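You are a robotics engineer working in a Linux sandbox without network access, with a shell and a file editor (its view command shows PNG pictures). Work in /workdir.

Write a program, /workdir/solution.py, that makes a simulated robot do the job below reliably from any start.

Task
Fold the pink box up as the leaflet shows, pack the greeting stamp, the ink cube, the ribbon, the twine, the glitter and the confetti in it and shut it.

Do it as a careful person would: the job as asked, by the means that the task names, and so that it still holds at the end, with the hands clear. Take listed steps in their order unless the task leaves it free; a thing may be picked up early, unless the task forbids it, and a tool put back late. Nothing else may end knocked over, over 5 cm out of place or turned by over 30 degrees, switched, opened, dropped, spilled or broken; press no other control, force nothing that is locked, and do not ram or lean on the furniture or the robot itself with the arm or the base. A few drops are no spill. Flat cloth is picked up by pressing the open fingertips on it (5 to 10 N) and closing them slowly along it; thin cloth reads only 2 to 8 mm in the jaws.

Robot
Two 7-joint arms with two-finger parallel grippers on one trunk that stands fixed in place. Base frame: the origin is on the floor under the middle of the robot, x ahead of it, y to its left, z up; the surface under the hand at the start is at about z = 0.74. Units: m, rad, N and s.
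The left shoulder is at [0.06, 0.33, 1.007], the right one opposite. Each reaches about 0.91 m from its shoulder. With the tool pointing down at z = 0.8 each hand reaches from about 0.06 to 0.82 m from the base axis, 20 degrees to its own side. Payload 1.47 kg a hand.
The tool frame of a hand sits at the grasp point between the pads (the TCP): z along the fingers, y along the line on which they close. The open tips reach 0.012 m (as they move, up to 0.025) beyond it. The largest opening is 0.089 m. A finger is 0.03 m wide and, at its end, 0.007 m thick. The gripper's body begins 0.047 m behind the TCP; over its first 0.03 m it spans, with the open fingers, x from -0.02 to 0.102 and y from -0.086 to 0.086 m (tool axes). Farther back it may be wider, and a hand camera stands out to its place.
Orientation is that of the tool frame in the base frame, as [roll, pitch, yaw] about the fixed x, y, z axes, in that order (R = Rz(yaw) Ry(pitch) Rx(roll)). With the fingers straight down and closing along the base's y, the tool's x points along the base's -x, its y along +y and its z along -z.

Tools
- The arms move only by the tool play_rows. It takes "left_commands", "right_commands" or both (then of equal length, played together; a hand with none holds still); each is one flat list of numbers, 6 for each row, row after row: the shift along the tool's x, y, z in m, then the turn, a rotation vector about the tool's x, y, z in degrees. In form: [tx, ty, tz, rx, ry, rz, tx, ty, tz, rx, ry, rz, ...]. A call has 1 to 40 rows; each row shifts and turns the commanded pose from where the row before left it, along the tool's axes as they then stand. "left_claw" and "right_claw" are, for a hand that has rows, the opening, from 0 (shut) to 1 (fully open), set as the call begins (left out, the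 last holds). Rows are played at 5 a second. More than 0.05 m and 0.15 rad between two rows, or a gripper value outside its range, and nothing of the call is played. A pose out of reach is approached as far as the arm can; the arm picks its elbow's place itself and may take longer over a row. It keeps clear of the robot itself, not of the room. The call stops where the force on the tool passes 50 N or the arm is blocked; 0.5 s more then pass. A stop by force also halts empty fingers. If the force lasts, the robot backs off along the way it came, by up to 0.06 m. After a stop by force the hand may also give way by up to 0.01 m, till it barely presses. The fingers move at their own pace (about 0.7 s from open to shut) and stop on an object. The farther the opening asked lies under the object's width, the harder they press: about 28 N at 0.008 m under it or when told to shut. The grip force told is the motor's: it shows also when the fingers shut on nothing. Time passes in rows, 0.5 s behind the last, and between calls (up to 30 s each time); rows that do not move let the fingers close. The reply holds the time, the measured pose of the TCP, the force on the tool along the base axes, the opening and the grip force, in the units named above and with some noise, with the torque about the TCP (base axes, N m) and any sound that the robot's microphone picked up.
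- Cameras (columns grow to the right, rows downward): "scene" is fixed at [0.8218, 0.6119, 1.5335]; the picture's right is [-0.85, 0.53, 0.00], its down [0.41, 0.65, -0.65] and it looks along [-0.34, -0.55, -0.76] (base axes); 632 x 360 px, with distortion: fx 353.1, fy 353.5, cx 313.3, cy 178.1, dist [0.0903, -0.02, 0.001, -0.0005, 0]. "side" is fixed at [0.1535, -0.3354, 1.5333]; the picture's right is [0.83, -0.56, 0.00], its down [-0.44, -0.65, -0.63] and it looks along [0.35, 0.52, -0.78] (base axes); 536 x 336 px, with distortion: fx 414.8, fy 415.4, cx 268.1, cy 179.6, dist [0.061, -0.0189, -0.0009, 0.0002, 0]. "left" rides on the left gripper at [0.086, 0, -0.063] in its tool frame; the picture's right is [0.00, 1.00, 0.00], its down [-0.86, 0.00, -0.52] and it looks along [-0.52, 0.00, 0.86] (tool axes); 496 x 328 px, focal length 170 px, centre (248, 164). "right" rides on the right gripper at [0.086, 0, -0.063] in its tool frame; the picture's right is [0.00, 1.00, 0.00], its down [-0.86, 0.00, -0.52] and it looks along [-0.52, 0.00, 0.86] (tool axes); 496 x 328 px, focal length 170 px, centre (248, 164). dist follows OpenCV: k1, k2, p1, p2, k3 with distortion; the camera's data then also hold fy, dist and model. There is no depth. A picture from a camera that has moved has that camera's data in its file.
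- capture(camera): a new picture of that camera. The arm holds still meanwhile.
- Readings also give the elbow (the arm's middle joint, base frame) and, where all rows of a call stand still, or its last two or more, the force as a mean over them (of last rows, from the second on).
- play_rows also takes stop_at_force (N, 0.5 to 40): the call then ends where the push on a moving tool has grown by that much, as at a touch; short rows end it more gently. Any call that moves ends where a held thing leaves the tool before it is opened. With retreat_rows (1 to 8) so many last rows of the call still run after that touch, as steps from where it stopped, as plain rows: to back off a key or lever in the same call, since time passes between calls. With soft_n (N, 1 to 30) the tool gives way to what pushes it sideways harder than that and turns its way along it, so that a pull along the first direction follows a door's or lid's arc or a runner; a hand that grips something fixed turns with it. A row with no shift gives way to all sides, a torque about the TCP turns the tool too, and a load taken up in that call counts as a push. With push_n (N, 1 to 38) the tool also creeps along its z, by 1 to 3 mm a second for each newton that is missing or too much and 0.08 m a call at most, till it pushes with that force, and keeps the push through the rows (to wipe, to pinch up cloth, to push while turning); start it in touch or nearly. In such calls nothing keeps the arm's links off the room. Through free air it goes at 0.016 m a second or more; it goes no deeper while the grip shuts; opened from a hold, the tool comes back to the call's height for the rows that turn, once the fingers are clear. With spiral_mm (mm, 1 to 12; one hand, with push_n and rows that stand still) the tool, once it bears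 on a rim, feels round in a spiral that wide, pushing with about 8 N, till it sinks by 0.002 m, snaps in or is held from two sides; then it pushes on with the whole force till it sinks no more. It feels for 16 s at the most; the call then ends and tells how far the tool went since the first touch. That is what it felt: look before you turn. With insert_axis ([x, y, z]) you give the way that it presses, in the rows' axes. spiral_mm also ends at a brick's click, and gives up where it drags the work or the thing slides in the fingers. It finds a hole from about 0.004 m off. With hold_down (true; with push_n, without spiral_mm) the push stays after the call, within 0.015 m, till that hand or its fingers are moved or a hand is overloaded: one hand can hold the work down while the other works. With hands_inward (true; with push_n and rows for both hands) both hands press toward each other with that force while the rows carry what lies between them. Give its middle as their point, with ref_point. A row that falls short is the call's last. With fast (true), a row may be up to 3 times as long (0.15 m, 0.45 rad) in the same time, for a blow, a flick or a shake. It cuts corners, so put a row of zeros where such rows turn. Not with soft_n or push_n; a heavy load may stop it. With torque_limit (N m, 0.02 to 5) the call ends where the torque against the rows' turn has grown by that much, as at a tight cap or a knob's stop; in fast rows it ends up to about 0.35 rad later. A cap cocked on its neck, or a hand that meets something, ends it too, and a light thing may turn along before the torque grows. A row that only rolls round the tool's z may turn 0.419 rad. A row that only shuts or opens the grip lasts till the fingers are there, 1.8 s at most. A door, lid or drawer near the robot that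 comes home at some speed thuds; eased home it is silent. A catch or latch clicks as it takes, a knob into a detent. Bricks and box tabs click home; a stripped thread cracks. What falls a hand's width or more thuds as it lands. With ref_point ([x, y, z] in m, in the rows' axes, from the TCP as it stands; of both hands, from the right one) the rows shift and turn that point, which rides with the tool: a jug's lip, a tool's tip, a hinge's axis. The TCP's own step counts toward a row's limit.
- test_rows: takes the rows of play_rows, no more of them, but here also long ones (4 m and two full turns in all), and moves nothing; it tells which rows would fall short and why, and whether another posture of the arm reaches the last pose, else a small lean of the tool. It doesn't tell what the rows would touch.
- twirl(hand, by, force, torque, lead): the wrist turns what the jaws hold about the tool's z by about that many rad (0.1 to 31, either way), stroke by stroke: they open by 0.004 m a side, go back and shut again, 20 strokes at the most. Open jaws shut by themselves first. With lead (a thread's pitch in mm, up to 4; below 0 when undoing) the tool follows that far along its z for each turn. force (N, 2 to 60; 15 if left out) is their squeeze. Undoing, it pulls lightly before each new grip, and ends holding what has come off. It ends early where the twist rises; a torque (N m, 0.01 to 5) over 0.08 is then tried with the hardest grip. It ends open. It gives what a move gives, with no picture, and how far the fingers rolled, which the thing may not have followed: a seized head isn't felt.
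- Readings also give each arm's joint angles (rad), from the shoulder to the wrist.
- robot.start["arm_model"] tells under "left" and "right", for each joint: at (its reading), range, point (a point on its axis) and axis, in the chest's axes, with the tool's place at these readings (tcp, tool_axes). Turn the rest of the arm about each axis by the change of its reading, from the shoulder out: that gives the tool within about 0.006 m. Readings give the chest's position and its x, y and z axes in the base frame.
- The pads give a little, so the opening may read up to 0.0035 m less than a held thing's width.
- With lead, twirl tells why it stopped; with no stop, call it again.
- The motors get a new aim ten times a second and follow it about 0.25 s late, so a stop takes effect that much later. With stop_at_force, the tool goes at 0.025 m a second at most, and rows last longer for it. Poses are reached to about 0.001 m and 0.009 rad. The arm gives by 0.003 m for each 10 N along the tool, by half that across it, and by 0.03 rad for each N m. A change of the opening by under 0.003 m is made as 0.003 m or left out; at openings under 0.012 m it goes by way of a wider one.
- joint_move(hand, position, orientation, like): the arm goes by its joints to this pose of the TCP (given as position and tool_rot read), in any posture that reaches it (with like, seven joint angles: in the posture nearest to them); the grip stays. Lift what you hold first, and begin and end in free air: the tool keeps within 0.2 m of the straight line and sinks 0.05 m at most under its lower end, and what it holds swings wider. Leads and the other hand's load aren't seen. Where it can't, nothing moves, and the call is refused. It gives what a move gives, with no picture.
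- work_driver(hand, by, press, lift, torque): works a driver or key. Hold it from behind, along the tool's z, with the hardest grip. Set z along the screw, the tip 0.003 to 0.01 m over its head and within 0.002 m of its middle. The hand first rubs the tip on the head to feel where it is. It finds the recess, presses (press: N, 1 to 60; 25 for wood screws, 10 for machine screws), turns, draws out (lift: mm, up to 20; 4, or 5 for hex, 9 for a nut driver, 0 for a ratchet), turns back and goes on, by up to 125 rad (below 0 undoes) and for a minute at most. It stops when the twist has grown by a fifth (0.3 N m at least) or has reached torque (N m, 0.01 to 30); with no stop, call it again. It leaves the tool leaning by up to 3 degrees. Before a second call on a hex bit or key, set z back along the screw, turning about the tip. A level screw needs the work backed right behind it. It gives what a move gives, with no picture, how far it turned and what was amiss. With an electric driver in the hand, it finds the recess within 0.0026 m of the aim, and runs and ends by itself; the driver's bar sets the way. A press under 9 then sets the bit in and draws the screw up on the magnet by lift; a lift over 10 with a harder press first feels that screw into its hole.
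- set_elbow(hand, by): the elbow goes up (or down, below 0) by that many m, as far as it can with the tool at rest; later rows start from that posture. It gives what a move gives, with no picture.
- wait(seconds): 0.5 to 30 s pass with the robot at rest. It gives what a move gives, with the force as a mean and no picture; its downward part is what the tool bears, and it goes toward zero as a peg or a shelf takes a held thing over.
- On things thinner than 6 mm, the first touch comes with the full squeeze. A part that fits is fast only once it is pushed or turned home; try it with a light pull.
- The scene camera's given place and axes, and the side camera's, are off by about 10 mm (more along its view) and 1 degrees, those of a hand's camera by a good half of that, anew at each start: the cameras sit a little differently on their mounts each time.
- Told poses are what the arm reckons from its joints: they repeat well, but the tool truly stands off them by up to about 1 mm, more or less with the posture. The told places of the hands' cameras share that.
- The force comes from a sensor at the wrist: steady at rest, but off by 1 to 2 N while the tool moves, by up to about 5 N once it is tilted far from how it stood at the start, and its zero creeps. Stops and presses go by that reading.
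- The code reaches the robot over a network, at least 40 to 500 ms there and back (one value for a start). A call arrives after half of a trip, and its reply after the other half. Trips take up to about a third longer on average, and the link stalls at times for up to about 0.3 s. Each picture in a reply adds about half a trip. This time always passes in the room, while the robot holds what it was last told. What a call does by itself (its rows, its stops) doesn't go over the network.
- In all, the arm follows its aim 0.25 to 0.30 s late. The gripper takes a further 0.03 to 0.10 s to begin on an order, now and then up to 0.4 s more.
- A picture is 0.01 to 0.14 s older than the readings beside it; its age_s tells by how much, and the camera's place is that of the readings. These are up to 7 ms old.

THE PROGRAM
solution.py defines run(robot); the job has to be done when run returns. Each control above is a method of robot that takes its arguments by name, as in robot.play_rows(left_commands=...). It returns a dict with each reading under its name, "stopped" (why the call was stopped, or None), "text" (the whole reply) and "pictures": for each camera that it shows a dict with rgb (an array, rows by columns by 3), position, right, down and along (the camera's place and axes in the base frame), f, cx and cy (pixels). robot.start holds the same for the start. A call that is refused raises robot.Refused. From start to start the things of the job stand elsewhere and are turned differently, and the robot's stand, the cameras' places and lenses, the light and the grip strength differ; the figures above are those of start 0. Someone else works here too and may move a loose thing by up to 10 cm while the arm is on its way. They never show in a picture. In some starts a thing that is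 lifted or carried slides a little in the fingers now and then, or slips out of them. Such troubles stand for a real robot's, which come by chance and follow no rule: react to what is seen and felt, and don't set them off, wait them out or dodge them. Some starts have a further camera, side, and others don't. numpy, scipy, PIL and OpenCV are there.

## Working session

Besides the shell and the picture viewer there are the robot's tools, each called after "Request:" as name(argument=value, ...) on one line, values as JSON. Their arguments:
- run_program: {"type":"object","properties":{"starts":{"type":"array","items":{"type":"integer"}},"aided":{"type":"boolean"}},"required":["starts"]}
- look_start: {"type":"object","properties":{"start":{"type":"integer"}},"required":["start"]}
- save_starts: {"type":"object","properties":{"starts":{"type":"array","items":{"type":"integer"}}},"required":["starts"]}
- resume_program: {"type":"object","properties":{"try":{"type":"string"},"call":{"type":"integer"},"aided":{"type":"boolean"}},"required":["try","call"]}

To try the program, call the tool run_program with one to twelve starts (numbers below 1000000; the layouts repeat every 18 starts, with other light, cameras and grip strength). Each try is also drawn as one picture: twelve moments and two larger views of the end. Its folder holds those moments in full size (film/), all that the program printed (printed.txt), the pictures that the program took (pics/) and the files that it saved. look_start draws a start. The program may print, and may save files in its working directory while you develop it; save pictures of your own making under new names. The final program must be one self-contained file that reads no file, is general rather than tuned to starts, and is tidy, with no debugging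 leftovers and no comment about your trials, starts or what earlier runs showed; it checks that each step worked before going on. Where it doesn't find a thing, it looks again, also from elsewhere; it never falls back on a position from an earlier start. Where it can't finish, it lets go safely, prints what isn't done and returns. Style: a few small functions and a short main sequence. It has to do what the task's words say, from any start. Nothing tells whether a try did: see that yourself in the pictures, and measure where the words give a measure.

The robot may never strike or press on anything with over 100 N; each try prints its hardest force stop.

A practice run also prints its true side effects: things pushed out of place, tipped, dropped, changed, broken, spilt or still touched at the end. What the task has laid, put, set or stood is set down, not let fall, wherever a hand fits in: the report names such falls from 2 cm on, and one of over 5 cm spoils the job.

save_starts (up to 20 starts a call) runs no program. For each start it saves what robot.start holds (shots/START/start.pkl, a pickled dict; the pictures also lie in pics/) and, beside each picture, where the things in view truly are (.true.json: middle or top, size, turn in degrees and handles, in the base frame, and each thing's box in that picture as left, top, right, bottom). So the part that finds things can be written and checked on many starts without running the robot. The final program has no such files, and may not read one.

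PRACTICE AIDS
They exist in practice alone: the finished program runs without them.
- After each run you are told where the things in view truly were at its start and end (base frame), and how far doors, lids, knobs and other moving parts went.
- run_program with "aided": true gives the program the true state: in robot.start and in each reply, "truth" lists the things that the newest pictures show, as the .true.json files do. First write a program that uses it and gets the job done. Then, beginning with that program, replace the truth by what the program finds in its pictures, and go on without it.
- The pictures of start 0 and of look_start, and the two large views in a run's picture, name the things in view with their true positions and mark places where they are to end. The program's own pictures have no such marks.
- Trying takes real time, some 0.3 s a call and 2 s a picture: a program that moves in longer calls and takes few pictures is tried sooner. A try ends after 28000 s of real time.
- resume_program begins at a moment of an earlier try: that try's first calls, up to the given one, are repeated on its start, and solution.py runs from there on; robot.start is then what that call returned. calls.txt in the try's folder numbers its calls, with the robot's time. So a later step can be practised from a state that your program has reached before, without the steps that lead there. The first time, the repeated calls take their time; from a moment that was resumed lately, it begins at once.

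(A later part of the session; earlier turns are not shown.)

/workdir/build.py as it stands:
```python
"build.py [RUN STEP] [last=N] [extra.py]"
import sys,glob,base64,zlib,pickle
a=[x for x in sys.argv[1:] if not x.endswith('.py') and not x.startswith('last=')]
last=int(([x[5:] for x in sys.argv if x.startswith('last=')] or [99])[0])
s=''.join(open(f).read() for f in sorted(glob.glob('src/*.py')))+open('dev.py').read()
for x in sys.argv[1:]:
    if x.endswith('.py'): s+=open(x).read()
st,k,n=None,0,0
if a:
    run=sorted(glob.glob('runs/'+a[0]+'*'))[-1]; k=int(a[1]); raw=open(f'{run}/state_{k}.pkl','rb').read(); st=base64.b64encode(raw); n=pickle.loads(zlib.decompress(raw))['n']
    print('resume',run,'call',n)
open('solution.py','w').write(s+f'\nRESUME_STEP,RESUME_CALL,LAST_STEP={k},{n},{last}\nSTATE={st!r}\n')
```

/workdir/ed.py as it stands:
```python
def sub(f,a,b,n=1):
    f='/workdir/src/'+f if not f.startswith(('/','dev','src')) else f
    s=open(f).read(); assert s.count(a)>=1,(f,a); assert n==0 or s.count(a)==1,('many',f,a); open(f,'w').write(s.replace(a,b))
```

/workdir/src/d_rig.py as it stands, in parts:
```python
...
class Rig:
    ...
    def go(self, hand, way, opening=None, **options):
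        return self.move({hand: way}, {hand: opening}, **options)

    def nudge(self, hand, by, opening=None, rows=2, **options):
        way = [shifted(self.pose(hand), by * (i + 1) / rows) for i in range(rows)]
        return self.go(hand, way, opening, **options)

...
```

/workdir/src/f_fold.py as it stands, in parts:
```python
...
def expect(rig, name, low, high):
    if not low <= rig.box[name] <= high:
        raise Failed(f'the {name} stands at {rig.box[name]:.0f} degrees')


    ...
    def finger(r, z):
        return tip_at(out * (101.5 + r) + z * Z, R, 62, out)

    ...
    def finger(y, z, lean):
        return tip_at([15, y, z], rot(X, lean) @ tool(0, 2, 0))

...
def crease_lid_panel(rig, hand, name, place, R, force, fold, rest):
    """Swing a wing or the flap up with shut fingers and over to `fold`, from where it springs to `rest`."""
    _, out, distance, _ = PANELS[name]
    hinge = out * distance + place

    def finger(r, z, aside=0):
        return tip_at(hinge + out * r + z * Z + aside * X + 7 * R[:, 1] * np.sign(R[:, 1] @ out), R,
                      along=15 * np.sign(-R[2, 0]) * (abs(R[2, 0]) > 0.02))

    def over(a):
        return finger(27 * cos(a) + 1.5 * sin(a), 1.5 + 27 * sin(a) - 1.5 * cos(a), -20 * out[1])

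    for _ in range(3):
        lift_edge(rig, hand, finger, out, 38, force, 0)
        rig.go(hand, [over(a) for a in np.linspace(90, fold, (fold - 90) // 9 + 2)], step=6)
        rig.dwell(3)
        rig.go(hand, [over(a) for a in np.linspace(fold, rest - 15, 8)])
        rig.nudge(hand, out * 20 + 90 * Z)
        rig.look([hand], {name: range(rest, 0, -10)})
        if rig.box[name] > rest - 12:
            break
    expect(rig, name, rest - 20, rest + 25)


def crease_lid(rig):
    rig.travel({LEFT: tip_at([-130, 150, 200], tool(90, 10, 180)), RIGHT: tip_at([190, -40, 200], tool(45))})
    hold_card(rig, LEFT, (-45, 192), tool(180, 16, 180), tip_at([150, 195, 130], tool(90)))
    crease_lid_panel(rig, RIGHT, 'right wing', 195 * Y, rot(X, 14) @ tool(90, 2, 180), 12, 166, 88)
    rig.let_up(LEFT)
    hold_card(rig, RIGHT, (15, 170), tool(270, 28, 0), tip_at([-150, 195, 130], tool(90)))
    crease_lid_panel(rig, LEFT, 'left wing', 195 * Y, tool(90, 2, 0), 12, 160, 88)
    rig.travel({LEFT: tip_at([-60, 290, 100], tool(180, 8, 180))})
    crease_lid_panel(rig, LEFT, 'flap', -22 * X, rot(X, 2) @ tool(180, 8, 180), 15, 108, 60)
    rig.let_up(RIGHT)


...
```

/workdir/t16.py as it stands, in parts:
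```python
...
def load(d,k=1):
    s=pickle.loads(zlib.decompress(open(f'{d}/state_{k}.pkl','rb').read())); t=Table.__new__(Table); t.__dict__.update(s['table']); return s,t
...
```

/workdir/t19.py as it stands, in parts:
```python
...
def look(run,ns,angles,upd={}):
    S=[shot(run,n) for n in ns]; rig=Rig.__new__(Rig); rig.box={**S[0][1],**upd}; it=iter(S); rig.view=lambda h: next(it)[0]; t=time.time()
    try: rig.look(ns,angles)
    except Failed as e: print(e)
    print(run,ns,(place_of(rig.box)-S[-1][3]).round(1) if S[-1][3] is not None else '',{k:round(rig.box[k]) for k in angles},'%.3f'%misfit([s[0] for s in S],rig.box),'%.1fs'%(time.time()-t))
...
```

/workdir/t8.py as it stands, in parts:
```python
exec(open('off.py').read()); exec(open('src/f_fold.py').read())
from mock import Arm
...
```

Request:
run_program(starts=[18,20,23,24,29,32,30,36], aided=true)

```text
start 18: the program ran to its end; ended at 652 s after 354 calls; force stops 0; side effects: none; picture: runs/047_start18/film.png
truly, at the start (base frame, m): pink box middle [0.427, 0.223, 0.741], turned -42.0 degrees; greeting stamp middle [0.494, -0.064, 0.757], turned -89.0 degrees; pink box inside top [0.428, 0.224, 0.743], turned -42.0 degrees; ink cube middle [0.491, -0.154, 0.757], turned -103.0 degrees; ribbon middle [0.671, -0.08, 0.757], turned -104.0 degrees; twine middle [0.663, -0.171, 0.757], turned -86.0 degrees; glitter middle [0.582, -0.069, 0.757], turned -88.0 degrees; confetti middle [0.574, -0.16, 0.757], turned -102.0 degrees; pink box front wall middle [0.367, 0.155, 0.741], turned to -0.0 degrees (shut 90.0, open 0.0); pink box right side middle [0.52, 0.14, 0.741], turned to 0.0 degrees (shut 90.0, open 0.0); pink box right front ear middle [0.459, 0.071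, 0.741], turned to -0.0 degrees (shut 90.0, open 0.0); pink box wall top middle [0.349, 0.135, 0.741], turned to -0.0 degrees (shut 90.0, open 0.0); project board middle [0.58, -0.117, 0.744], turned -95.0 degrees; pink box inner wall middle [0.331, 0.116, 0.741], turned to -0.0 degrees (shut 90.0, open 0.0); pink box back wall middle [0.486, 0.291, 0.741], turned to -0.0 degrees (shut 90.0, open 0.0); pink box right back ear middle [0.58, 0.207, 0.741], turned to 0.0 degrees (shut 90.0, open 0.0)
truly, at the end (base frame, m): pink box middle [0.405, 0.179, 0.741], turned -86.0 degrees; greeting stamp middle [0.383, 0.173, 0.752], turned 4.0 degrees; pink box inside top [0.406, 0.179, 0.743], turned -86.0 degrees; ink cube middle [0.429, 0.184, 0.752], turned 4.0 degrees; ribbon middle [0.377, 0.236, 0.752], turned -25.0 degrees; twine middle [0.434, 0.122, 0.752], turned -7.0 degrees; glitter middle [0.386, 0.114, 0.752], turned -24.0 degrees; confetti middle [0.427, 0.241, 0.752], turned -23.0 degrees; pink box wall top middle [0.341, 0.175, 0.789], turned to 82.3 degrees (shut 90.0, open 0.0); pink box lid flap middle [0.35, 0.175, 0.776], turned to 89.3 degrees (shut 90.0, open 0.0); pink box front wall middle [0.338, 0.174, 0.765], turned to 89.4 degrees (shut 90.0, open 0.0); pink box inner wall middle [0.345, 0.175, 0.766], turned to 96.7 degrees (shut 90.0, open 0.0); pink box lid middle [0.412, 0.179, 0.792], turned to 89.7 degrees (shut 90.0, open 0.0); pink box right front ear middle [0.346, 0.102, 0.766], turned to 89.6 degrees (shut 90.0, open 0.0); pink box back wall middle [0.472, 0.183, 0.765], turned to 87.0 degrees (shut 90.0, open 0.0); pink box left front ear middle [0.337, 0.247, 0.765], turned to 89.6 degrees (shut 90.0, open 0.0)
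truly, parts that move: pink box front wall turns from 90 (shut) to 0 (open) degrees: -0 at the start, -0 to 90.5 on the way, 89.4 at the end; pink box right side turns from 90 (shut) to 0 (open) degrees: 0 at the start, 0 to 137.6 on the way, 88.8 at the end; pink box right front ear turns from 90 (shut) to 0 (open) degrees: -0 at the start, -6.4 to 97 on the way, 89.6 at the end; pink box wall top turns from 90 (shut) to 0 (open) degrees: -0 at the start, -0 to 98.5 on the way, 82.3 at the end; pink box inner wall turns from 90 (shut) to 0 (open) degrees: -0 at the start, -0 to 109 on the way, 96.7 at the end; pink box back wall turns from 90 (shut) to 0 (open) degrees: -0 at the start, -0.4 to 90.5 on the way, 87 at the end; pink box right back ear turns from 90 (shut) to 0 (open) degrees: 0 at the start, -6.4 to 172 on the way, 89.3 at the end; pink box left side turns from 90 (shut) to 0 (open) degrees: 0 at the start, 0 to 140 on the way, 89.3 at the end
DONE

start 20: the program ran to its end; ended at 624 s after 356 calls; force stops 0; side effects: none; picture: runs/047_start20/film.png
truly, at the start (base frame, m): pink box middle [0.522, 0.199, 0.741], turned -72.0 degrees; greeting stamp middle [0.741, -0.166, 0.757], turned 83.0 degrees; pink box inside top [0.523, 0.199, 0.743], turned -72.0 degrees; ink cube middle [0.756, -0.077, 0.757], turned 69.0 degrees; ribbon middle [0.567, -0.125, 0.757], turned 68.0 degrees; twine middle [0.589, -0.036, 0.757], turned 86.0 degrees; glitter middle [0.654, -0.149, 0.757], turned 84.0 degrees; confetti middle [0.675, -0.059, 0.757], turned 70.0 degrees; pink box front wall middle [0.436, 0.171, 0.741], turned to -0.0 degrees (shut 90.0, open 0.0); pink box wall top middle [0.41, 0.163, 0.741], turned to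 -0.0 degrees (shut 90.0, open 0.0); pink box inner wall middle [0.385, 0.154, 0.741], turned to -0.0 degrees (shut 90.0, open 0.0); pink box right front ear middle [0.473, 0.051, 0.741], turned to -0.0 degrees (shut 90.0, open 0.0); pink box right side middle [0.561, 0.08, 0.741], turned to 0.0 degrees (shut 90.0, open 0.0); pink box left front ear middle [0.395, 0.289, 0.741], turned to -0.0 degrees (shut 90.0, open 0.0); pink box left side middle [0.483, 0.318, 0.741], turned to 0.0 degrees (shut 90.0, open 0.0); pink box back wall middle [0.608, 0.227, 0.741], turned to -0.0 degrees (shut 90.0, open 0.0)
truly, at the end (base frame, m): pink box middle [0.437, 0.181, 0.741], turned -90.0 degrees; greeting stamp middle [0.417, 0.178, 0.752], turned 180.0 degrees; pink box inside top [0.439, 0.181, 0.743], turned -90.0 degrees; ink cube middle [0.465, 0.186, 0.752], turned 90.0 degrees; ribbon middle [0.417, 0.241, 0.752], turned 142.0 degrees; twine middle [0.463, 0.123, 0.752], turned 131.0 degrees; glitter middle [0.416, 0.119, 0.752], turned 158.0 degrees; confetti middle [0.464, 0.244, 0.752], turned 131.0 degrees; pink box wall top middle [0.373, 0.181, 0.789], turned to 82.4 degrees (shut 90.0, open 0.0); pink box lid flap middle [0.382, 0.181, 0.774], turned to 88.4 degrees (shut 90.0, open 0.0); pink box front wall middle [0.37, 0.181, 0.765], turned to 89.4 degrees (shut 90.0, open 0.0); pink box inner wall middle [0.377, 0.181, 0.766], turned to 96.6 degrees (shut 90.0, open 0.0); pink box lid middle [0.444, 0.181, 0.791], turned to 90.8 degrees (shut 90.0, open 0.0); pink box back wall middle [0.505, 0.181, 0.765], turned to 87.1 degrees (shut 90.0, open 0.0); pink box left front ear middle [0.374, 0.254, 0.765], turned to 89.6 degrees (shut 90.0, open 0.0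); pink box right front ear middle [0.373, 0.109, 0.766], turned to 89.6 degrees (shut 90.0, open 0.0)
truly, parts that move: pink box front wall turns from 90 (shut) to 0 (open) degrees: -0 at the start, -0 to 90.5 on the way, 89.4 at the end; pink box wall top turns from 90 (shut) to 0 (open) degrees: -0 at the start, -0 to 98.3 on the way, 82.4 at the end; pink box inner wall turns from 90 (shut) to 0 (open) degrees: -0 at the start, -0 to 109.4 on the way, 96.6 at the end; pink box right front ear turns from 90 (shut) to 0 (open) degrees: -0 at the start, -7.4 to 100.4 on the way, 89.6 at the end; pink box right side turns from 90 (shut) to 0 (open) degrees: 0 at the start, -0.1 to 138.1 on the way, 88.8 at the end; pink box left front ear turns from 90 (shut) to 0 (open) degrees: -0 at the start, -10.5 to 98.9 on the way, 89.6 at the end; pink box left side turns from 90 (shut) to 0 (open) degrees: 0 at the start, 0 to 139.5 on the way, 89.3 at the end; pink box back wall turns from 90 (shut) to 0 (open) degrees: -0 at the start, -0.4 to 90.5 on the way, 87.1 at the end
DONE

start 23: the program ran to its end; ended at 802 s after 387 calls; force stops 0; side effects: swap box front is still touched; picture: runs/047_start23/film.png
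truly, at the start (base frame, m): pink box middle [0.544, 0.278, 0.741], turned -25.0 degrees; greeting stamp middle [0.493, -0.037, 0.757], turned -56.0 degrees; pink box inside top [0.545, 0.28, 0.743], turned -25.0 degrees; ink cube middle [0.539, -0.114, 0.757], turned -70.0 degrees; ribbon middle [0.65, 0.046, 0.757], turned -71.0 degrees; twine middle [0.693, -0.035, 0.757], turned -53.0 degrees; glitter middle [0.569, 0.007, 0.757], turned -55.0 degrees; confetti middle [0.612, -0.075, 0.757], turned -69.0 degrees; project board middle [0.593, -0.035, 0.744], turned -62.0 degrees; pink box left front ear middle [0.392, 0.248, 0.741], turned to -0.0 degrees (shut 90.0, open 0.0); pink box wall top middle [0.494, 0.172, 0.741], turned to -0.0 degrees (shut 90.0, open 0.0); pink box front wall middle [0.505, 0.197, 0.741], turned to -0.0 degrees (shut 90.0, open 0.0); pink box left side middle [0.431, 0.332, 0.741], turned to 0.0 degrees (shut 90.0, open 0.0); pink box inner wall middle [0.483, 0.149, 0.741], turned to -0.0 degrees (shut 90.0, open 0.0); pink box left back ear middle [0.47, 0.413, 0.741], turned to 0.0 degrees (shut 90.0, open 0.0); pink box back wall middle [0.583, 0.36, 0.741], turned to -0.0 degrees (shut 90.0, open 0.0)
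truly, at the end (base frame, m): pink box middle [0.239, 0.166, 0.734], turned -90.0 degrees; greeting stamp middle [0.202, 0.161, 0.728], turned 1.0 degrees; pink box inside top [0.24, 0.166, 0.736], turned -90.0 degrees; ink cube middle [0.237, 0.172, 0.745], turned 1.0 degrees; ribbon middle [0.204, 0.229, 0.729], turned 32.0 degrees; twine middle [0.238, 0.107, 0.746], turned 67.0 degrees; glitter middle [0.2, 0.103, 0.727], turned -14.0 degrees; confetti middle [0.242, 0.231, 0.747], turned -12.0 degrees; pink box lid flap middle [0.265, 0.166, 0.935], turned to 62.5 degrees (shut 90.0, open 0.0); pink box lid middle [0.296, 0.166, 0.87], turned to 22.9 degrees (shut 90.0, open 0.0); pink box right lid wing middle [0.278, 0.067, 0.869], turned to 81.0 degrees (shut 90.0, open 0.0); pink box left lid wing middle [0.278, 0.264, 0.869], turned to 87.4 degrees (shut 90.0, open 0.0); pink box wall top middle [0.161, 0.166, 0.749], turned to 82.0 degrees (shut 90.0, open 0.0); pink box inner wall middle [0.175, 0.166, 0.73], turned to 97.0 degrees (shut 90.0, open 0.0); pink box back wall middle [0.304, 0.166, 0.786], turned to 52.5 degrees (shut 90.0, open 0.0); pink box right back ear middle [0.285, 0.091, 0.783], turned to 91.1 degrees (shut 90.0, open 0.0)
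truly, parts that move: pink box left front ear turns from 90 (shut) to 0 (open) degrees: -0 at the start, -9.8 to 99.9 on the way, 89.6 at the end; pink box wall top turns from 90 (shut) to 0 (open) degrees: -0 at the start, -0 to 98 on the way, 82 at the end; pink box front wall turns from 90 (shut) to 0 (open) degrees: -0 at the start, -0 to 90.6 on the way, 89.4 at the end; pink box left side turns from 90 (shut) to 0 (open) degrees: 0 at the start, 0 to 139.2 on the way, 88.8 at the end; pink box inner wall turns from 90 (shut) to 0 (open) degrees: -0 at the start, -0 to 109 on the way, 97 at the end; pink box left back ear turns from 90 (shut) to 0 (open) degrees: 0 at the start, -9.8 to 172 on the way, 90.4 at the end; pink box back wall turns from 90 (shut) to 0 (open) degrees: -0 at the start, -0.4 to 90.7 on the way, 52.5 at the end; pink box right front ear turns from 90 (shut) to 0 (open) degrees: -0 at the start, -4.8 to 100.3 on the way, 89.8 at the end
FAILED 11 shut the lid the box does not look as it should call 384

start 24: the program ran to its end; ended at 625 s after 363 calls; force stops 0; side effects: none; picture: runs/047_start24/film.png
truly, at the start (base frame, m): pink box middle [0.6, 0.201, 0.741], turned -50.0 degrees; greeting stamp middle [0.483, -0.137, 0.757], turned -57.0 degrees; pink box inside top [0.601, 0.202, 0.743], turned -50.0 degrees; ink cube middle [0.528, -0.215, 0.757], turned -71.0 degrees; ribbon middle [0.642, -0.057, 0.757], turned -72.0 degrees; twine middle [0.683, -0.139, 0.757], turned -54.0 degrees; glitter middle [0.56, -0.095, 0.757], turned -56.0 degrees; confetti middle [0.602, -0.177, 0.757], turned -70.0 degrees; project board middle [0.584, -0.137, 0.744], turned -63.0 degrees; pink box left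 front ear middle [0.449, 0.238, 0.741], turned to -0.0 degrees (shut 90.0, open 0.0); pink box inner wall middle [0.489, 0.109, 0.741], turned to -0.0 degrees (shut 90.0, open 0.0); pink box wall top middle [0.51, 0.126, 0.741], turned to -0.0 degrees (shut 90.0, open 0.0); pink box front wall middle [0.53, 0.143, 0.741], turned to -0.0 degrees (shut 90.0, open 0.0); pink box left side middle [0.52, 0.297, 0.741], turned to 0.0 degrees (shut 90.0, open 0.0); pink box left back ear middle [0.59, 0.354, 0.741], turned to 0.0 degrees (shut 90.0, open 0.0); pink box right front ear middle [0.608, 0.045, 0.741], turned to -0.0 degrees (shut 90.0, open 0.0)
truly, at the end (base frame, m): pink box middle [0.361, 0.18, 0.741], turned -91.0 degrees; greeting stamp middle [0.338, 0.176, 0.752], turned -1.0 degrees; pink box inside top [0.363, 0.18, 0.743], turned -91.0 degrees; ink cube middle [0.389, 0.184, 0.752], turned -1.0 degrees; ribbon middle [0.34, 0.239, 0.752], turned -13.0 degrees; twine middle [0.386, 0.121, 0.752], turned 20.0 degrees; glitter middle [0.34, 0.118, 0.752], turned 3.0 degrees; confetti middle [0.389, 0.242, 0.752], turned 4.0 degrees; pink box wall top middle [0.298, 0.181, 0.789], turned to 82.2 degrees (shut 90.0, open 0.0); pink box front wall middle [0.294, 0.181, 0.765], turned to 89.4 degrees (shut 90.0, open 0.0); pink box inner wall middle [0.301, 0.181, 0.766], turned to 96.9 degrees (shut 90.0, open 0.0); pink box lid flap middle [0.488, 0.178, 0.906], turned to 61.9 degrees (shut 90.0, open 0.0); pink box right front ear middle [0.297, 0.108, 0.766], turned to 89.6 degrees (shut 90.0, open 0.0); pink box left front ear middle [0.299, 0.254, 0.766], turned to 89.6 degrees (shut 90.0, open 0.0); pink box lid middle [0.48, 0.178, 0.834], turned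 to 21.9 degrees (shut 90.0, open 0.0); pink box right side middle [0.36, 0.078, 0.765], turned to 88.7 degrees (shut 90.0, open 0.0)
truly, parts that move: pink box left front ear turns from 90 (shut) to 0 (open) degrees: -0 at the start, -9.9 to 98.5 on the way, 89.6 at the end; pink box inner wall turns from 90 (shut) to 0 (open) degrees: -0 at the start, -0 to 106.8 on the way, 96.9 at the end; pink box wall top turns from 90 (shut) to 0 (open) degrees: -0 at the start, -0 to 97.7 on the way, 82.2 at the end; pink box front wall turns from 90 (shut) to 0 (open) degrees: -0 at the start, -0 to 90.5 on the way, 89.4 at the end; pink box left side turns from 90 (shut) to 0 (open) degrees: 0 at the start, 0 to 139.2 on the way, 88.8 at the end; pink box left back ear turns from 90 (shut) to 0 (open) degrees: 0 at the start, -9.9 to 172 on the way, 90 at the end; pink box right front ear turns from 90 (shut) to 0 (open) degrees: -0 at the start, -6.9 to 101.3 on the way, 89.6 at the end; pink box back wall turns from 90 (shut) to 0 (open) degrees: -0 at the start, -0.2 to 90.6 on the way, 63.7 at the end
FAILED 11 shut the lid the right hand did not get where it should call 360

start 29: the program ran to its end; ended at 688 s after 366 calls; force stops 0; side effects: none; picture: runs/047_start29/film.png
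truly, at the start (base frame, m): pink box middle [0.514, 0.092, 0.741], turned -75.0 degrees; greeting stamp middle [0.675, -0.171, 0.757], turned -176.0 degrees; pink box inside top [0.516, 0.093, 0.743], turned -75.0 degrees; ink cube middle [0.585, -0.173, 0.757], turned 170.0 degrees; ribbon middle [0.67, -0.349, 0.757], turned 169.0 degrees; twine middle [0.578, -0.346, 0.757], turned -172.0 degrees; glitter middle [0.675, -0.259, 0.757], turned -175.0 degrees; confetti middle [0.583, -0.256, 0.757], turned 172.0 degrees; pink box front wall middle [0.427, 0.069, 0.741], turned to -0.0 degrees (shut 90.0, open 0.0); pink box wall top middle [0.401, 0.062, 0.741], turned to -0.0 degrees (shut 90.0, open 0.0); pink box inner wall middle [0.375, 0.055, 0.741], turned to -0.0 degrees (shut 90.0, open 0.0); pink box left front ear middle [0.392, 0.189, 0.741], turned to -0.0 degrees (shut 90.0, open 0.0); pink box left side middle [0.482, 0.213, 0.741], turned to 0.0 degrees (shut 90.0, open 0.0); pink box right front ear middle [0.457, -0.052, 0.741], turned to -0.0 degrees (shut 90.0, open 0.0); pink box back wall middle [0.601, 0.116, 0.741], turned to -0.0 degrees (shut 90.0, open 0.0); pink box right side middle [0.546, -0.029, 0.741], turned to 0.0 degrees (shut 90.0, open 0.0)
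truly, at the end (base frame, m): pink box middle [0.434, 0.177, 0.741], turned -86.0 degrees; greeting stamp middle [0.411, 0.175, 0.752], turned -86.0 degrees; pink box inside top [0.436, 0.177, 0.743], turned -86.0 degrees; ink cube middle [0.46, 0.181, 0.752], turned -86.0 degrees; ribbon middle [0.409, 0.234, 0.752], turned -97.0 degrees; twine middle [0.463, 0.12, 0.752], turned -79.0 degrees; glitter middle [0.418, 0.111, 0.752], turned -81.0 degrees; confetti middle [0.456, 0.24, 0.752], turned -110.0 degrees; pink box wall top middle [0.371, 0.173, 0.789], turned to 81.8 degrees (shut 90.0, open 0.0); pink box lid flap middle [0.379, 0.174, 0.775], turned to 88.8 degrees (shut 90.0, open 0.0); pink box front wall middle [0.367, 0.173, 0.765], turned to 89.4 degrees (shut 90.0, open 0.0); pink box inner wall middle [0.374, 0.173, 0.766], turned to 97.2 degrees (shut 90.0, open 0.0); pink box lid middle [0.441, 0.177, 0.791], turned to 90.3 degrees (shut 90.0, open 0.0); pink box back wall middle [0.502, 0.181, 0.765], turned to 87.1 degrees (shut 90.0, open 0.0); pink box left front ear middle [0.366, 0.246, 0.765], turned to 89.6 degrees (shut 90.0, open 0.0); pink box right front ear middle [0.375, 0.1, 0.766], turned to 89.6 degrees (shut 90.0, open 0.0)
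truly, parts that move: pink box front wall turns from 90 (shut) to 0 (open) degrees: -0 at the start, -0 to 90.6 on the way, 89.4 at the end; pink box wall top turns from 90 (shut) to 0 (open) degrees: -0 at the start, -0 to 98.2 on the way, 81.8 at the end; pink box inner wall turns from 90 (shut) to 0 (open) degrees: -0 at the start, -0 to 107.5 on the way, 97.2 at the end; pink box left front ear turns from 90 (shut) to 0 (open) degrees: -0 at the start, -13.1 to 100.5 on the way, 89.6 at the end; pink box left side turns from 90 (shut) to 0 (open) degrees: 0 at the start, 0 to 140.8 on the way, 89.2 at the end; pink box right front ear turns from 90 (shut) to 0 (open) degrees: -0 at the start, -7.3 to 98.3 on the way, 89.6 at the end; pink box back wall turns from 90 (shut) to 0 (open) degrees: -0 at the start, -0.3 to 90.5 on the way, 87.1 at the end; pink box right side turns from 90 (shut) to 0 (open) degrees: 0 at the start, 0 to 138 on the way, 88.8 at the end
DONE

start 32: the program ran to its end; ended at 664 s after 369 calls; force stops 0; side effects: none; picture: runs/047_start32/film.png
truly, at the start (base frame, m): pink box middle [0.537, 0.252, 0.741], turned -15.0 degrees; greeting stamp middle [0.553, -0.278, 0.757], turned 0.0 degrees; pink box inside top [0.537, 0.253, 0.743], turned -15.0 degrees; ink cube middle [0.643, -0.283, 0.757], turned -14.0 degrees; ribbon middle [0.573, -0.101, 0.757], turned -15.0 degrees; twine middle [0.664, -0.111, 0.757], turned 3.0 degrees; glitter middle [0.56, -0.19, 0.757], turned 1.0 degrees; confetti middle [0.651, -0.2, 0.757], turned -13.0 degrees; pink box left front ear middle [0.392, 0.195, 0.741], turned to -0.0 degrees (shut 90.0, open 0.0); project board middle [0.608, -0.194, 0.744],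 turned -6.0 degrees; pink box inner wall middle [0.499, 0.113, 0.741], turned to -0.0 degrees (shut 90.0, open 0.0); pink box wall top middle [0.506, 0.139, 0.741], turned to -0.0 degrees (shut 90.0, open 0.0); pink box left side middle [0.416, 0.285, 0.741], turned to 0.0 degrees (shut 90.0, open 0.0); pink box front wall middle [0.513, 0.165, 0.741], turned to -0.0 degrees (shut 90.0, open 0.0); pink box left back ear middle [0.44, 0.371, 0.741], turned to 0.0 degrees (shut 90.0, open 0.0); pink box right front ear middle [0.633, 0.13, 0.741], turned to -0.0 degrees (shut 90.0, open 0.0)
truly, at the end (base frame, m): pink box middle [0.404, 0.176, 0.741], turned -86.0 degrees; greeting stamp middle [0.384, 0.173, 0.752], turned 95.0 degrees; pink box inside top [0.406, 0.176, 0.743], turned -86.0 degrees; ink cube middle [0.43, 0.182, 0.752], turned 94.0 degrees; ribbon middle [0.378, 0.231, 0.752], turned 49.0 degrees; twine middle [0.433, 0.119, 0.752], turned 82.0 degrees; glitter middle [0.389, 0.111, 0.752], turned 80.0 degrees; confetti middle [0.428, 0.238, 0.752], turned 66.0 degrees; pink box wall top middle [0.341, 0.171, 0.789], turned to 82.1 degrees (shut 90.0, open 0.0); pink box lid flap middle [0.349, 0.172, 0.774], turned to 88.6 degrees (shut 90.0, open 0.0); pink box front wall middle [0.338, 0.171, 0.765], turned to 89.4 degrees (shut 90.0, open 0.0); pink box inner wall middle [0.345, 0.172, 0.766], turned to 97.0 degrees (shut 90.0, open 0.0); pink box lid middle [0.412, 0.176, 0.791], turned to 90.6 degrees (shut 90.0, open 0.0); pink box back wall middle [0.472, 0.18, 0.765], turned to 87.1 degrees (shut 90.0, open 0.0); pink box right front ear middle [0.346, 0.099, 0.766], turned to 89.6 degrees (shut 90.0, open 0.0); pink box left front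 ear middle [0.336, 0.244, 0.765], turned to 89.6 degrees (shut 90.0, open 0.0)
truly, parts that move: pink box left front ear turns from 90 (shut) to 0 (open) degrees: -0 at the start, -11.2 to 100.3 on the way, 89.6 at the end; pink box inner wall turns from 90 (shut) to 0 (open) degrees: -0 at the start, -0 to 108.8 on the way, 97 at the end; pink box wall top turns from 90 (shut) to 0 (open) degrees: -0 at the start, -0 to 98.5 on the way, 82.1 at the end; pink box left side turns from 90 (shut) to 0 (open) degrees: 0 at the start, 0 to 139.8 on the way, 89.3 at the end; pink box front wall turns from 90 (shut) to 0 (open) degrees: -0 at the start, -0 to 90.5 on the way, 89.4 at the end; pink box left back ear turns from 90 (shut) to 0 (open) degrees: 0 at the start, -11.1 to 172 on the way, 89.4 at the end; pink box right front ear turns from 90 (shut) to 0 (open) degrees: -0 at the start, -7.2 to 102 on the way, 89.6 at the end; pink box back wall turns from 90 (shut) to 0 (open) degrees: -0 at the start, -0.4 to 90.5 on the way, 87.1 at the end
DONE

start 30: the program ran to its end; ended at 756 s after 379 calls; force stops 0; side effects: none; picture: runs/047_start30/film.png
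truly, at the start (base frame, m): pink box middle [0.608, 0.21, 0.741], turned 14.0 degrees; greeting stamp middle [0.712, -0.167, 0.757], turned 96.0 degrees; pink box inside top [0.608, 0.212, 0.743], turned 14.0 degrees; ink cube middle [0.706, -0.077, 0.757], turned 82.0 degrees; ribbon middle [0.534, -0.168, 0.757], turned 81.0 degrees; twine middle [0.533, -0.076, 0.757], turned 100.0 degrees; glitter middle [0.624, -0.171, 0.757], turned 98.0 degrees; confetti middle [0.623, -0.079, 0.757], turned 84.0 degrees; pink box left side middle [0.487, 0.181, 0.741], turned to 0.0 degrees (shut 90.0, open 0.0); pink box left front ear middle [0.509, 0.091, 0.741], turned to -0.0 degrees (shut 90.0, open 0.0); pink box left back ear middle [0.466, 0.268, 0.741], turned to 0.0 degrees (shut 90.0, open 0.0); pink box front wall middle [0.63, 0.122, 0.741], turned to -0.0 degrees (shut 90.0, open 0.0); pink box wall top middle [0.636, 0.096, 0.741], turned to -0.0 degrees (shut 90.0, open 0.0); pink box inner wall middle [0.642, 0.07, 0.741], turned to -0.0 degrees (shut 90.0, open 0.0); pink box back wall middle [0.587, 0.298, 0.741], turned to -0.0 degrees (shut 90.0, open 0.0); pink box left lid wing middle [0.455, 0.356, 0.741], turned to 0.0 degrees (shut 90.0, open 0.0)
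truly, at the end (base frame, m): pink box middle [0.439, 0.182, 0.741], turned -90.0 degrees; greeting stamp middle [0.417, 0.178, 0.752], turned -179.0 degrees; pink box inside top [0.44, 0.182, 0.743], turned -90.0 degrees; ink cube middle [0.465, 0.187, 0.752], turned -179.0 degrees; ribbon middle [0.416, 0.241, 0.752], turned 157.0 degrees; twine middle [0.466, 0.124, 0.752], turned 172.0 degrees; glitter middle [0.466, 0.245, 0.752], turned 173.0 degrees; confetti middle [0.418, 0.119, 0.752], turned 144.0 degrees; pink box wall top middle [0.375, 0.182, 0.789], turned to 81.6 degrees (shut 90.0, open 0.0); pink box lid flap middle [0.383, 0.182, 0.773], turned to 88.1 degrees (shut 90.0, open 0.0); pink box front wall middle [0.372, 0.182, 0.765], turned to 89.4 degrees (shut 90.0, open 0.0); pink box inner wall middle [0.379, 0.182, 0.766], turned to 97.4 degrees (shut 90.0, open 0.0); pink box lid middle [0.446, 0.182, 0.79], turned to 91.2 degrees (shut 90.0, open 0.0); pink box back wall middle [0.506, 0.183, 0.765], turned to 87.2 degrees (shut 90.0, open 0.0); pink box left front ear middle [0.375, 0.255, 0.766], turned to 89.6 degrees (shut 90.0, open 0.0); pink box right front ear middle [0.376, 0.109, 0.766], turned to 89.6 degrees (shut 90.0, open 0.0)
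truly, parts that move: pink box left side turns from 90 (shut) to 0 (open) degrees: 0 at the start, 0 to 139.7 on the way, 89.1 at the end; pink box left front ear turns from 90 (shut) to 0 (open) degrees: -0 at the start, -10.9 to 101.9 on the way, 89.6 at the end; pink box left back ear turns from 90 (shut) to 0 (open) degrees: 0 at the start, -10.8 to 172 on the way, 89.3 at the end; pink box front wall turns from 90 (shut) to 0 (open) degrees: -0 at the start, -0 to 90.6 on the way, 89.4 at the end; pink box wall top turns from 90 (shut) to 0 (open) degrees: -0 at the start, -0 to 98.1 on the way, 81.6 at the end; pink box inner wall turns from 90 (shut) to 0 (open) degrees: -0 at the start, -0 to 108.8 on the way, 97.4 at the end; pink box back wall turns from 90 (shut) to 0 (open) degrees: -0 at the start, -0 to 90.5 on the way, 87.2 at the end; pink box left lid wing turns from 90 (shut) to 0 (open) degrees: 0 at the start, 0 to 151.6 on the way, 87.2 at the end
DONE

start 36: the program ran to its end; ended at 729 s after 368 calls; force stops 0; side effects: none; picture: runs/047_start36/film.png
truly, at the start (base frame, m): pink box middle [0.427, 0.223, 0.741], turned -42.0 degrees; greeting stamp middle [0.494, -0.064, 0.757], turned -89.0 degrees; pink box inside top [0.428, 0.224, 0.743], turned -42.0 degrees; ink cube middle [0.491, -0.154, 0.757], turned -103.0 degrees; ribbon middle [0.671, -0.08, 0.757], turned -104.0 degrees; twine middle [0.663, -0.171, 0.757], turned -86.0 degrees; glitter middle [0.582, -0.069, 0.757], turned -88.0 degrees; confetti middle [0.574, -0.16, 0.757], turned -102.0 degrees; project board middle [0.58, -0.117, 0.744], turned -95.0 degrees; pink box front wall middle [0.367, 0.155, 0.741], turned to -0.0 degrees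 (shut 90.0, open 0.0); pink box wall top middle [0.349, 0.135, 0.741], turned to -0.0 degrees (shut 90.0, open 0.0); pink box right side middle [0.52, 0.14, 0.741], turned to 0.0 degrees (shut 90.0, open 0.0); pink box back wall middle [0.486, 0.291, 0.741], turned to -0.0 degrees (shut 90.0, open 0.0); pink box right front ear middle [0.459, 0.071, 0.741], turned to -0.0 degrees (shut 90.0, open 0.0); pink box inner wall middle [0.331, 0.116, 0.741], turned to -0.0 degrees (shut 90.0, open 0.0); pink box left side middle [0.333, 0.306, 0.741], turned to 0.0 degrees (shut 90.0, open 0.0)
truly, at the end (base frame, m): pink box middle [0.404, 0.183, 0.741], turned -86.0 degrees; greeting stamp middle [0.385, 0.178, 0.752], turned 4.0 degrees; pink box inside top [0.405, 0.183, 0.743], turned -86.0 degrees; ink cube middle [0.433, 0.189, 0.752], turned 4.0 degrees; ribbon middle [0.38, 0.242, 0.752], turned -25.0 degrees; twine middle [0.435, 0.128, 0.752], turned -7.0 degrees; glitter middle [0.43, 0.247, 0.752], turned -24.0 degrees; confetti middle [0.387, 0.119, 0.752], turned -23.0 degrees; pink box wall top middle [0.34, 0.179, 0.789], turned to 83.0 degrees (shut 90.0, open 0.0); pink box lid flap middle [0.348, 0.179, 0.776], turned to 89.0 degrees (shut 90.0, open 0.0); pink box front wall middle [0.337, 0.178, 0.765], turned to 89.4 degrees (shut 90.0, open 0.0); pink box inner wall middle [0.344, 0.179, 0.766], turned to 96.1 degrees (shut 90.0, open 0.0); pink box lid middle [0.411, 0.183, 0.792], turned to 90.0 degrees (shut 90.0, open 0.0); pink box back wall middle [0.471, 0.187, 0.765], turned to 87.0 degrees (shut 90.0, open 0.0); pink box left front ear middle [0.336, 0.251, 0.766], turned to 89.6 degrees (shut 90.0, open 0.0); pink box right front ear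 middle [0.345, 0.106, 0.766], turned to 89.6 degrees (shut 90.0, open 0.0)
truly, parts that move: pink box front wall turns from 90 (shut) to 0 (open) degrees: -0 at the start, -0 to 90.5 on the way, 89.4 at the end; pink box wall top turns from 90 (shut) to 0 (open) degrees: -0 at the start, -0 to 98.5 on the way, 83 at the end; pink box right side turns from 90 (shut) to 0 (open) degrees: 0 at the start, -0.1 to 139.4 on the way, 88.8 at the end; pink box back wall turns from 90 (shut) to 0 (open) degrees: -0 at the start, -0.4 to 90.5 on the way, 87 at the end; pink box right front ear turns from 90 (shut) to 0 (open) degrees: -0 at the start, -10.2 to 100.3 on the way, 89.6 at the end; pink box inner wall turns from 90 (shut) to 0 (open) degrees: -0 at the start, -0 to 103.9 on the way, 96.1 at the end; pink box left side turns from 90 (shut) to 0 (open) degrees: 0 at the start, 0 to 139.4 on the way, 89 at the end; pink box left back ear turns from 90 (shut) to 0 (open) degrees: 0 at the start, -10.2 to 172 on the way, 89.3 at the end
DONE
```

```bash
cd /workdir; python3 sm.py 047 | sed -E 's/ sight [0-9]+ [a-z]+ +None//g' | cut -c1-700; for s in 23 24; do sed -n '/== 11/,$p' runs/047_start$s/log.txt | sed -E 's/ (con|gli|gre|ink|rib|twi)\([-0-9,]+\)//g' | cut -c1-260; done
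```

```text
## start18 |0@0 |1@14 426,223,-42 |2@26 461,184,-86 (ls82) (lbe91lfe47) |3@63 (rs82) (rbe93rfe49) |4@100 |5@113 (fw19) |6@129 |7@155 |8@167 395,185,-86 (rw88) (lw88) (f65) |9@224 (bw36) (bw29) |10@235 404,181,-86 look249:d4[0,-1|0]0.079 |11@336 (bw35) 347:left (bw90l90f90) |end@354
## start20 |0@0 |1@14 522,200,-72 |2@26 468,206,-88 (ls85) (lbe90lfe48) |3@63 (rs83) (rbe90rfe48) |4@100 |5@113 (fw14) |6@129 |7@155 |8@167 395,185,-86 (rw88) (lw89) (f65) |9@224 (bw37) (bw31) |10@235 437,178,-90 look249:d3[1,0|0]0.104  |11@338 (bw35) 349:left (bw90l90f90) |end@356
## start23 |0@0 |1@14 544,279,-25 |2@38 435,230,-78 (ls82) (lbe93lfe50) |3@75 (rs83) (rbe93rfe48) |4@112 124:F-4,-9,34 |5@125 (fw16) |6@141 |7@167 |8@179 370,210,-76 (rw88) (lw88) (f65) |9@236 (bw37) (bw33) |10@247 395,192,-82 look261:d1[0,0|0]0.086  |11@350 (bw36) look367:d93[-1,0|0]0.035 (bw49l21f57) (bw50) 
   !  LOOK FAILED  383L  384R  [0,-74|-9 t26] mis 0.595
 
   !FAILED Failed('the box does not look as it should') 

## start24 |0@0 |1@14 602,200,-51 |2@26 471,185,-88 (ls81) (lbe91lfe47) |3@63 (rs82) (rbe90rfe50) |4@100 |5@113 (fw13) |6@129 |7@155 |8@167 395,185,-86 (rw88) (lw88) (f65) |9@224 (bw35) (bw30) |10@235 439,178,-90 look249:d2[-1,-1|0]0.087  |11@338 (bw35) 346:left look356:d80[-1,-1|0]0.047 (bw44l28f59) look359:d7[-1,4|0]0.019 (bw43) 
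   !360 R -1,-86,124 e-1,-4,91 right hand out of reach, approached as far as the arm can: row 1 (row 1: the arm would meet the other arm; short by 0.003 m and 0.
 
   !FAILED Failed('the right hand did not get where it should') 

## start29 |0@0 |1@14 514,91,-75 |2@26 464,183,-86 (ls84) (lbe91lfe49) |3@63 (rs83) (rbe90rfe49) |4@100 |5@113 (fw17) |6@129 140:left |7@156 |8@168 395,185,-86 (rw89) (lw88) (f65) |9@225 (bw37) (bw32) |10@236 434,178,-86 look250:d2[-2,-2|0]0.081 |11@348 (bw35) 359:left (bw89l90f90) |end@366
## start30 |0@0 |1@14 610,210,14 |2@38 470,184,-88 (ls83) (lbe95lfe46) |3@75 (rs82) (rbe91rfe51) |4@112 |5@125 (fw17) |6@141 |7@168 |8@180 395,185,-86 (rw88) (lw89) (f64) |9@237 (bw37) (bw32) |10@248 438,180,-89 look262:d4[0,-1|0]0.099  sight 328 glit ('0,92', 27, '')   sight 348 conf ('205,-290', 27, '') |11@362 (bw36) (bw88l90f90) |end@379
## start32 |0@0 |1@14 538,252,-15 |2@38 460,184,-86 look57:d4[-5,0|0]0.034 (ls80) 61:left (lbe93lfe49) |3@76 (rs80) (rbe91rfe45) |4@113 |5@126 (fw17) |6@142 |7@168 |8@180 395,185,-86 (rw88) (lw88) (f65) |9@237 (bw36) (bw31) |10@248 404,179,-86  |11@351 (bw35) 362:left (bw88l91f90) |end@369
## start36 |0@0 |1@14 426,224,-42 look26:d36[1,-1|0]0.015 |2@38 459,186,-86 (ls83) (lbe92lfe52) |3@75 (rs84) (rbe92rfe49) |4@112 |5@125 (fw17) |6@141 |7@167 |8@179 395,185,-86 (rw88) (lw89) (f65) |9@236 (bw37) (bw30) |10@247 403,180,-86 look261:d3[2,-2|0]0.081  sight 316 glit ('-7,-90', 27, '')   sight 336 conf ('193,-183', 27, '') |11@350 (bw36) 361:left (bw91l91f90) |end@368
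== 11 shut the lid (call 350, t=725) at 394,190,-82 [-2,1|0]
351 L 0,266,170 w69 q-0.2,0.5,0.5,1.5,-0.2,1.2,2.0 R -1,-88,124 w0 q0.6,0.4,0.7,2.0,-0.9,0.9,-1.5
  look  352L  353R  d2 [-1,0|1] mis 0.034 back wall:36 0.4s
354 R 0,-82,33
355 L 0,268,72
356 L -1,90,129 bw=88 l=6 [-2,2|1 t3]
357 L 0,40,62 e0,2,2 F0,2,5 l=42 [-1,0|1]
358 R 0,-62,63 [-1,-3|1]
359 R 1,-55,64
360 L 0,42,55 e0,4,5 F-1,5,13
361 R 1,-85,74 [-1,-6|1]
362 L 0,38,35 q-0.3,0.4,0.6,2.1,-0.1,1.1,2.0 l=31 [0,-44|1]
363 wait bw=64 l=25 [1,-91|2]
364 L -1,44,55
365 L -1,101,196 R 1,-132,163 l=22
  look  366L  367R  d93 [-1,0|0] mis 0.035 back wall:49 lid:21 flap:57 3.8s
368 L 1,267,171 w70 R 0,-89,123 w0
  look  369L  370R  d1 [-1,0|0] mis 0.013 back wall:50 0.5s
371 R 1,-82,33 [-1,2|0]
372 L -1,234,99
373 L -1,90,129 l=27 [-1,1|0]
374 L -2,40,61 e-2,2,2 F0,3,5 bw=91 l=42 [-2,0|0]
375 R 1,-62,64 [-1,-2|0]
376 R 1,-55,65
377 L -1,42,55 e-1,4,5 F0,5,12
378 R 1,-85,74 [-2,-14|0]
379 L -1,42,42 e-1,4,6 F1,5,13
380 wait [-1,-18|0]
381 L -2,41,54 bw=54 l=23 [0,-75|-9 t22]
382 L -1,100,195 q-0.3,-0.4,0.6,2.4,0.3,1.1,1.9 R 1,-132,164 [0,-74|-9 t26]
  LOOK FAILED  383L  384R  [0,-74|-9 t26] mis 0.595
FAILED Failed('the box does not look as it should') 
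== 11 shut the lid (call 338, t=586) at 439,177,-90 [-2,0|0]
339 L -1,268,171 w69 q0.1,0.8,0.2,1.1,-0.1,1.3,1.9 R 1,-88,123 w0 q0.7,0.4,0.6,1.9,-0.8,0.9,-1.4
  look  340L  341R  d3 [-1,-1|0] mis 0.050 back wall:35 0.5s
342 R 0,-82,34 [-1,1|0]
343 L 0,269,70
344 L 1,89,129 bw=89 l=6 [-1,3|0 t3]
345 L 0,40,62 e0,2,3 F1,3,7 q0.0,0.5,0.3,1.8,0.0,1.3,1.9 l=42 rbe=92 [-1,0|0]
346 R 1,-113,63 [-1,-4|0] STOP stopped in row 4 (left hand): the held thing left the tool; the comman
347 R 0,-63,64 [-1,-7|0]
348 R 0,-55,65
349 L 0,39,54 e0,1,4 F1,1,7
350 R 0,-86,75 [-1,-8|0]
351 L 0,42,43 e0,4,7 F2,4,10 [-2,-17|0]
352 wait [-2,-20|-1]
353 L 0,42,54 bw=64 l=25 rbe=89 [-1,-80|-1 t6]
354 L -1,101,196 R -1,-134,164 l=22 [-1,-79|-1]
  look  355L  356R  d80 [-1,-1|0] mis 0.047 back wall:44 lid:28 flap:59 3.0s
357 L 0,267,170 w68 R 0,-88,124 w0
  look  358L  359R  d7 [-1,4|0] mis 0.019 back wall:43 0.3s
360 R -1,-86,124 e-1,-4,91 right hand out of reach, approached as far as the arm can: row 1 (row 1: the arm would meet the other arm; short by 0.003 m and 0.
FAILED Failed('the right hand did not get where it should') 
```

```bash
cd /workdir; for r in runs/047*; do echo "$r: rlw $(grep -o 'rlw=[0-9-]*' $r/log.txt | cut -d= -f2 | tr '\n' ' ') | llw $(grep -o 'llw=[0-9-]*' $r/log.txt | cut -d= -f2| tr '\n' ' ') | rs $(grep -o ' rs=[0-9-]*' $r/log.txt | cut -d= -f2| tail -2| tr '\n' ' ')| ls $(grep -o ' ls=[0-9-]*' $r/log.txt | cut -d= -f2| tail -2 | tr '\n' ' ')"; done; for s in 23 24; do sed -n '/== 8/,/== 9/p' runs/047_start$s/log.txt | sed -E 's/ q[-0-9.,]+//g' | grep -A3 -E 'lw=(8|9|10)[0-9]' | grep -E 'lw=|wait' | cut -c1-150; done; python3 - <<'E'
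import pickle,glob
for s,n in ((23,353),(24,341),(20,341),(18,339),(30,365)):
    T=pickle.load(open('/workdir/runs/047_start%d/shot_%03d.pkl'%(s,n),'rb'))[5]
    print(s,{k[9:]:v['now'] for k,v in T.items() if 'now' in v and ('wing' in k or 'side' in k or 'back ear' in k)})
E
```

```text
runs/047_start18: rlw 42 17 87 154 89  | llw 46 19 98 152 88  | rs 79 88 | ls 84 90 
runs/047_start20: rlw 44 18 96 156 84  | llw 45 18 99 152 88  | rs 80 88 | ls 84 90 
runs/047_start23: rlw 43 17 88 154 82  | llw 48 20 99 151 88  | rs 79 88 | ls 84 90 
runs/047_start24: rlw 45 18 90 153 82  | llw 45 18 98 153 88  | rs 79 88 | ls 85 90 
runs/047_start29: rlw 42 17 88 154 89  | llw 47 20 98 153 88  | rs 79 88 | ls 85 90 
runs/047_start30: rlw 44 18 89 155 90  | llw 46 19 98 151 88  | rs 79 88 | ls 83 90 
runs/047_start32: rlw 44 18 94 154 89  | llw 49 20 100 153 90  | rs 79 88 | ls 85 90 
runs/047_start36: rlw 42 17 89 156 90  | llw 44 18 98 151 87  | rs 80 88 | ls 83 90 
194 R 106,212,33 e1,2,4 F3,-1,5 rlw=88 [1,2|1 t39]
195 R 77,211,17 e-2,1,4 F0,0,4 rlw=154
196 wait
197 R 114,210,32 rlw=82
216 L -107,196,25 e-3,1,-1 F-3,1,-1 llw=99
217 L -81,196,14 F-2,0,4 llw=151
218 wait
219 L -114,195,26 llw=88
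182 R 106,211,33 e1,2,4 F3,-1,5 rlw=90 [1,1|1 t39]
183 R 77,211,17 e-1,1,4 F0,0,4 rlw=153
184 wait
185 R 114,210,32 F0,0,2 rlw=82
204 L -108,196,26 e-3,0,0 F-4,1,-1 llw=98
205 L -82,195,14 e-2,0,1 F-2,-1,3 llw=153 [0,1|1 t39]
206 wait
207 L -115,195,27 llw=88
23 {'left back ear': 88.7, 'left side': 88.8, 'right back ear': 89.5, 'right side': 88.8, 'left lid wing': 87.5, 'right lid wing': 81.2}
24 {'left back ear': 88.6, 'left side': 88.8, 'left lid wing': 87.7, 'right side': 88.8, 'right back ear': 87.7, 'right lid wing': 81.9}
20 {'left side': 89.3, 'right side': 88.8, 'left back ear': 87.7, 'left lid wing': 87.6, 'right back ear': 87.0, 'right lid wing': 83.1}
18 {'right back ear': 89.7, 'right side': 88.8, 'left back ear': 87.6, 'left lid wing': 87.6, 'left side': 89.3, 'right lid wing': 88.9}
30 {'left back ear': 89.9, 'left lid wing': 87.2, 'left side': 89.1, 'right back ear': 88.3, 'right side': 88.8, 'right lid wing': 90.1}
```

```bash
cd /workdir; cat > e2.py <<'E'
from ed import sub
sub('f_fold.py',"""        rig.go(hand, [over(a) for a in np.linspace(fold, rest - 15, 8)])
        rig.nudge(hand, out * 20 + 90 * Z)
        rig.look([hand], {name: range(rest, 0, -10)})
        if rig.box[name] > rest - 12:
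            break
    expect(rig, name, rest - 20, rest + 25)""","""        rig.go(hand, [over(a) for a in np.linspace(fold, rest + 25, 6)])
        rig.nudge(hand, 20 * Z, rows=5)
        rig.go(hand, [finger(-25, 100)])
        rig.look([hand], {name: range(rest, 0, -10)})
        if rig.box[name] > rest - 9:
            break
    expect(rig, name, rest - 15, rest + 25)""")
sub('f_fold.py',"12, 166, 88)","12, 176, 95)")
sub('f_fold.py',"12, 160, 88)","12, 171, 95)")
E
python3 e2.py; python3 build.py 047_start23 8
```

```text
resume runs/047_start23 call 179
```

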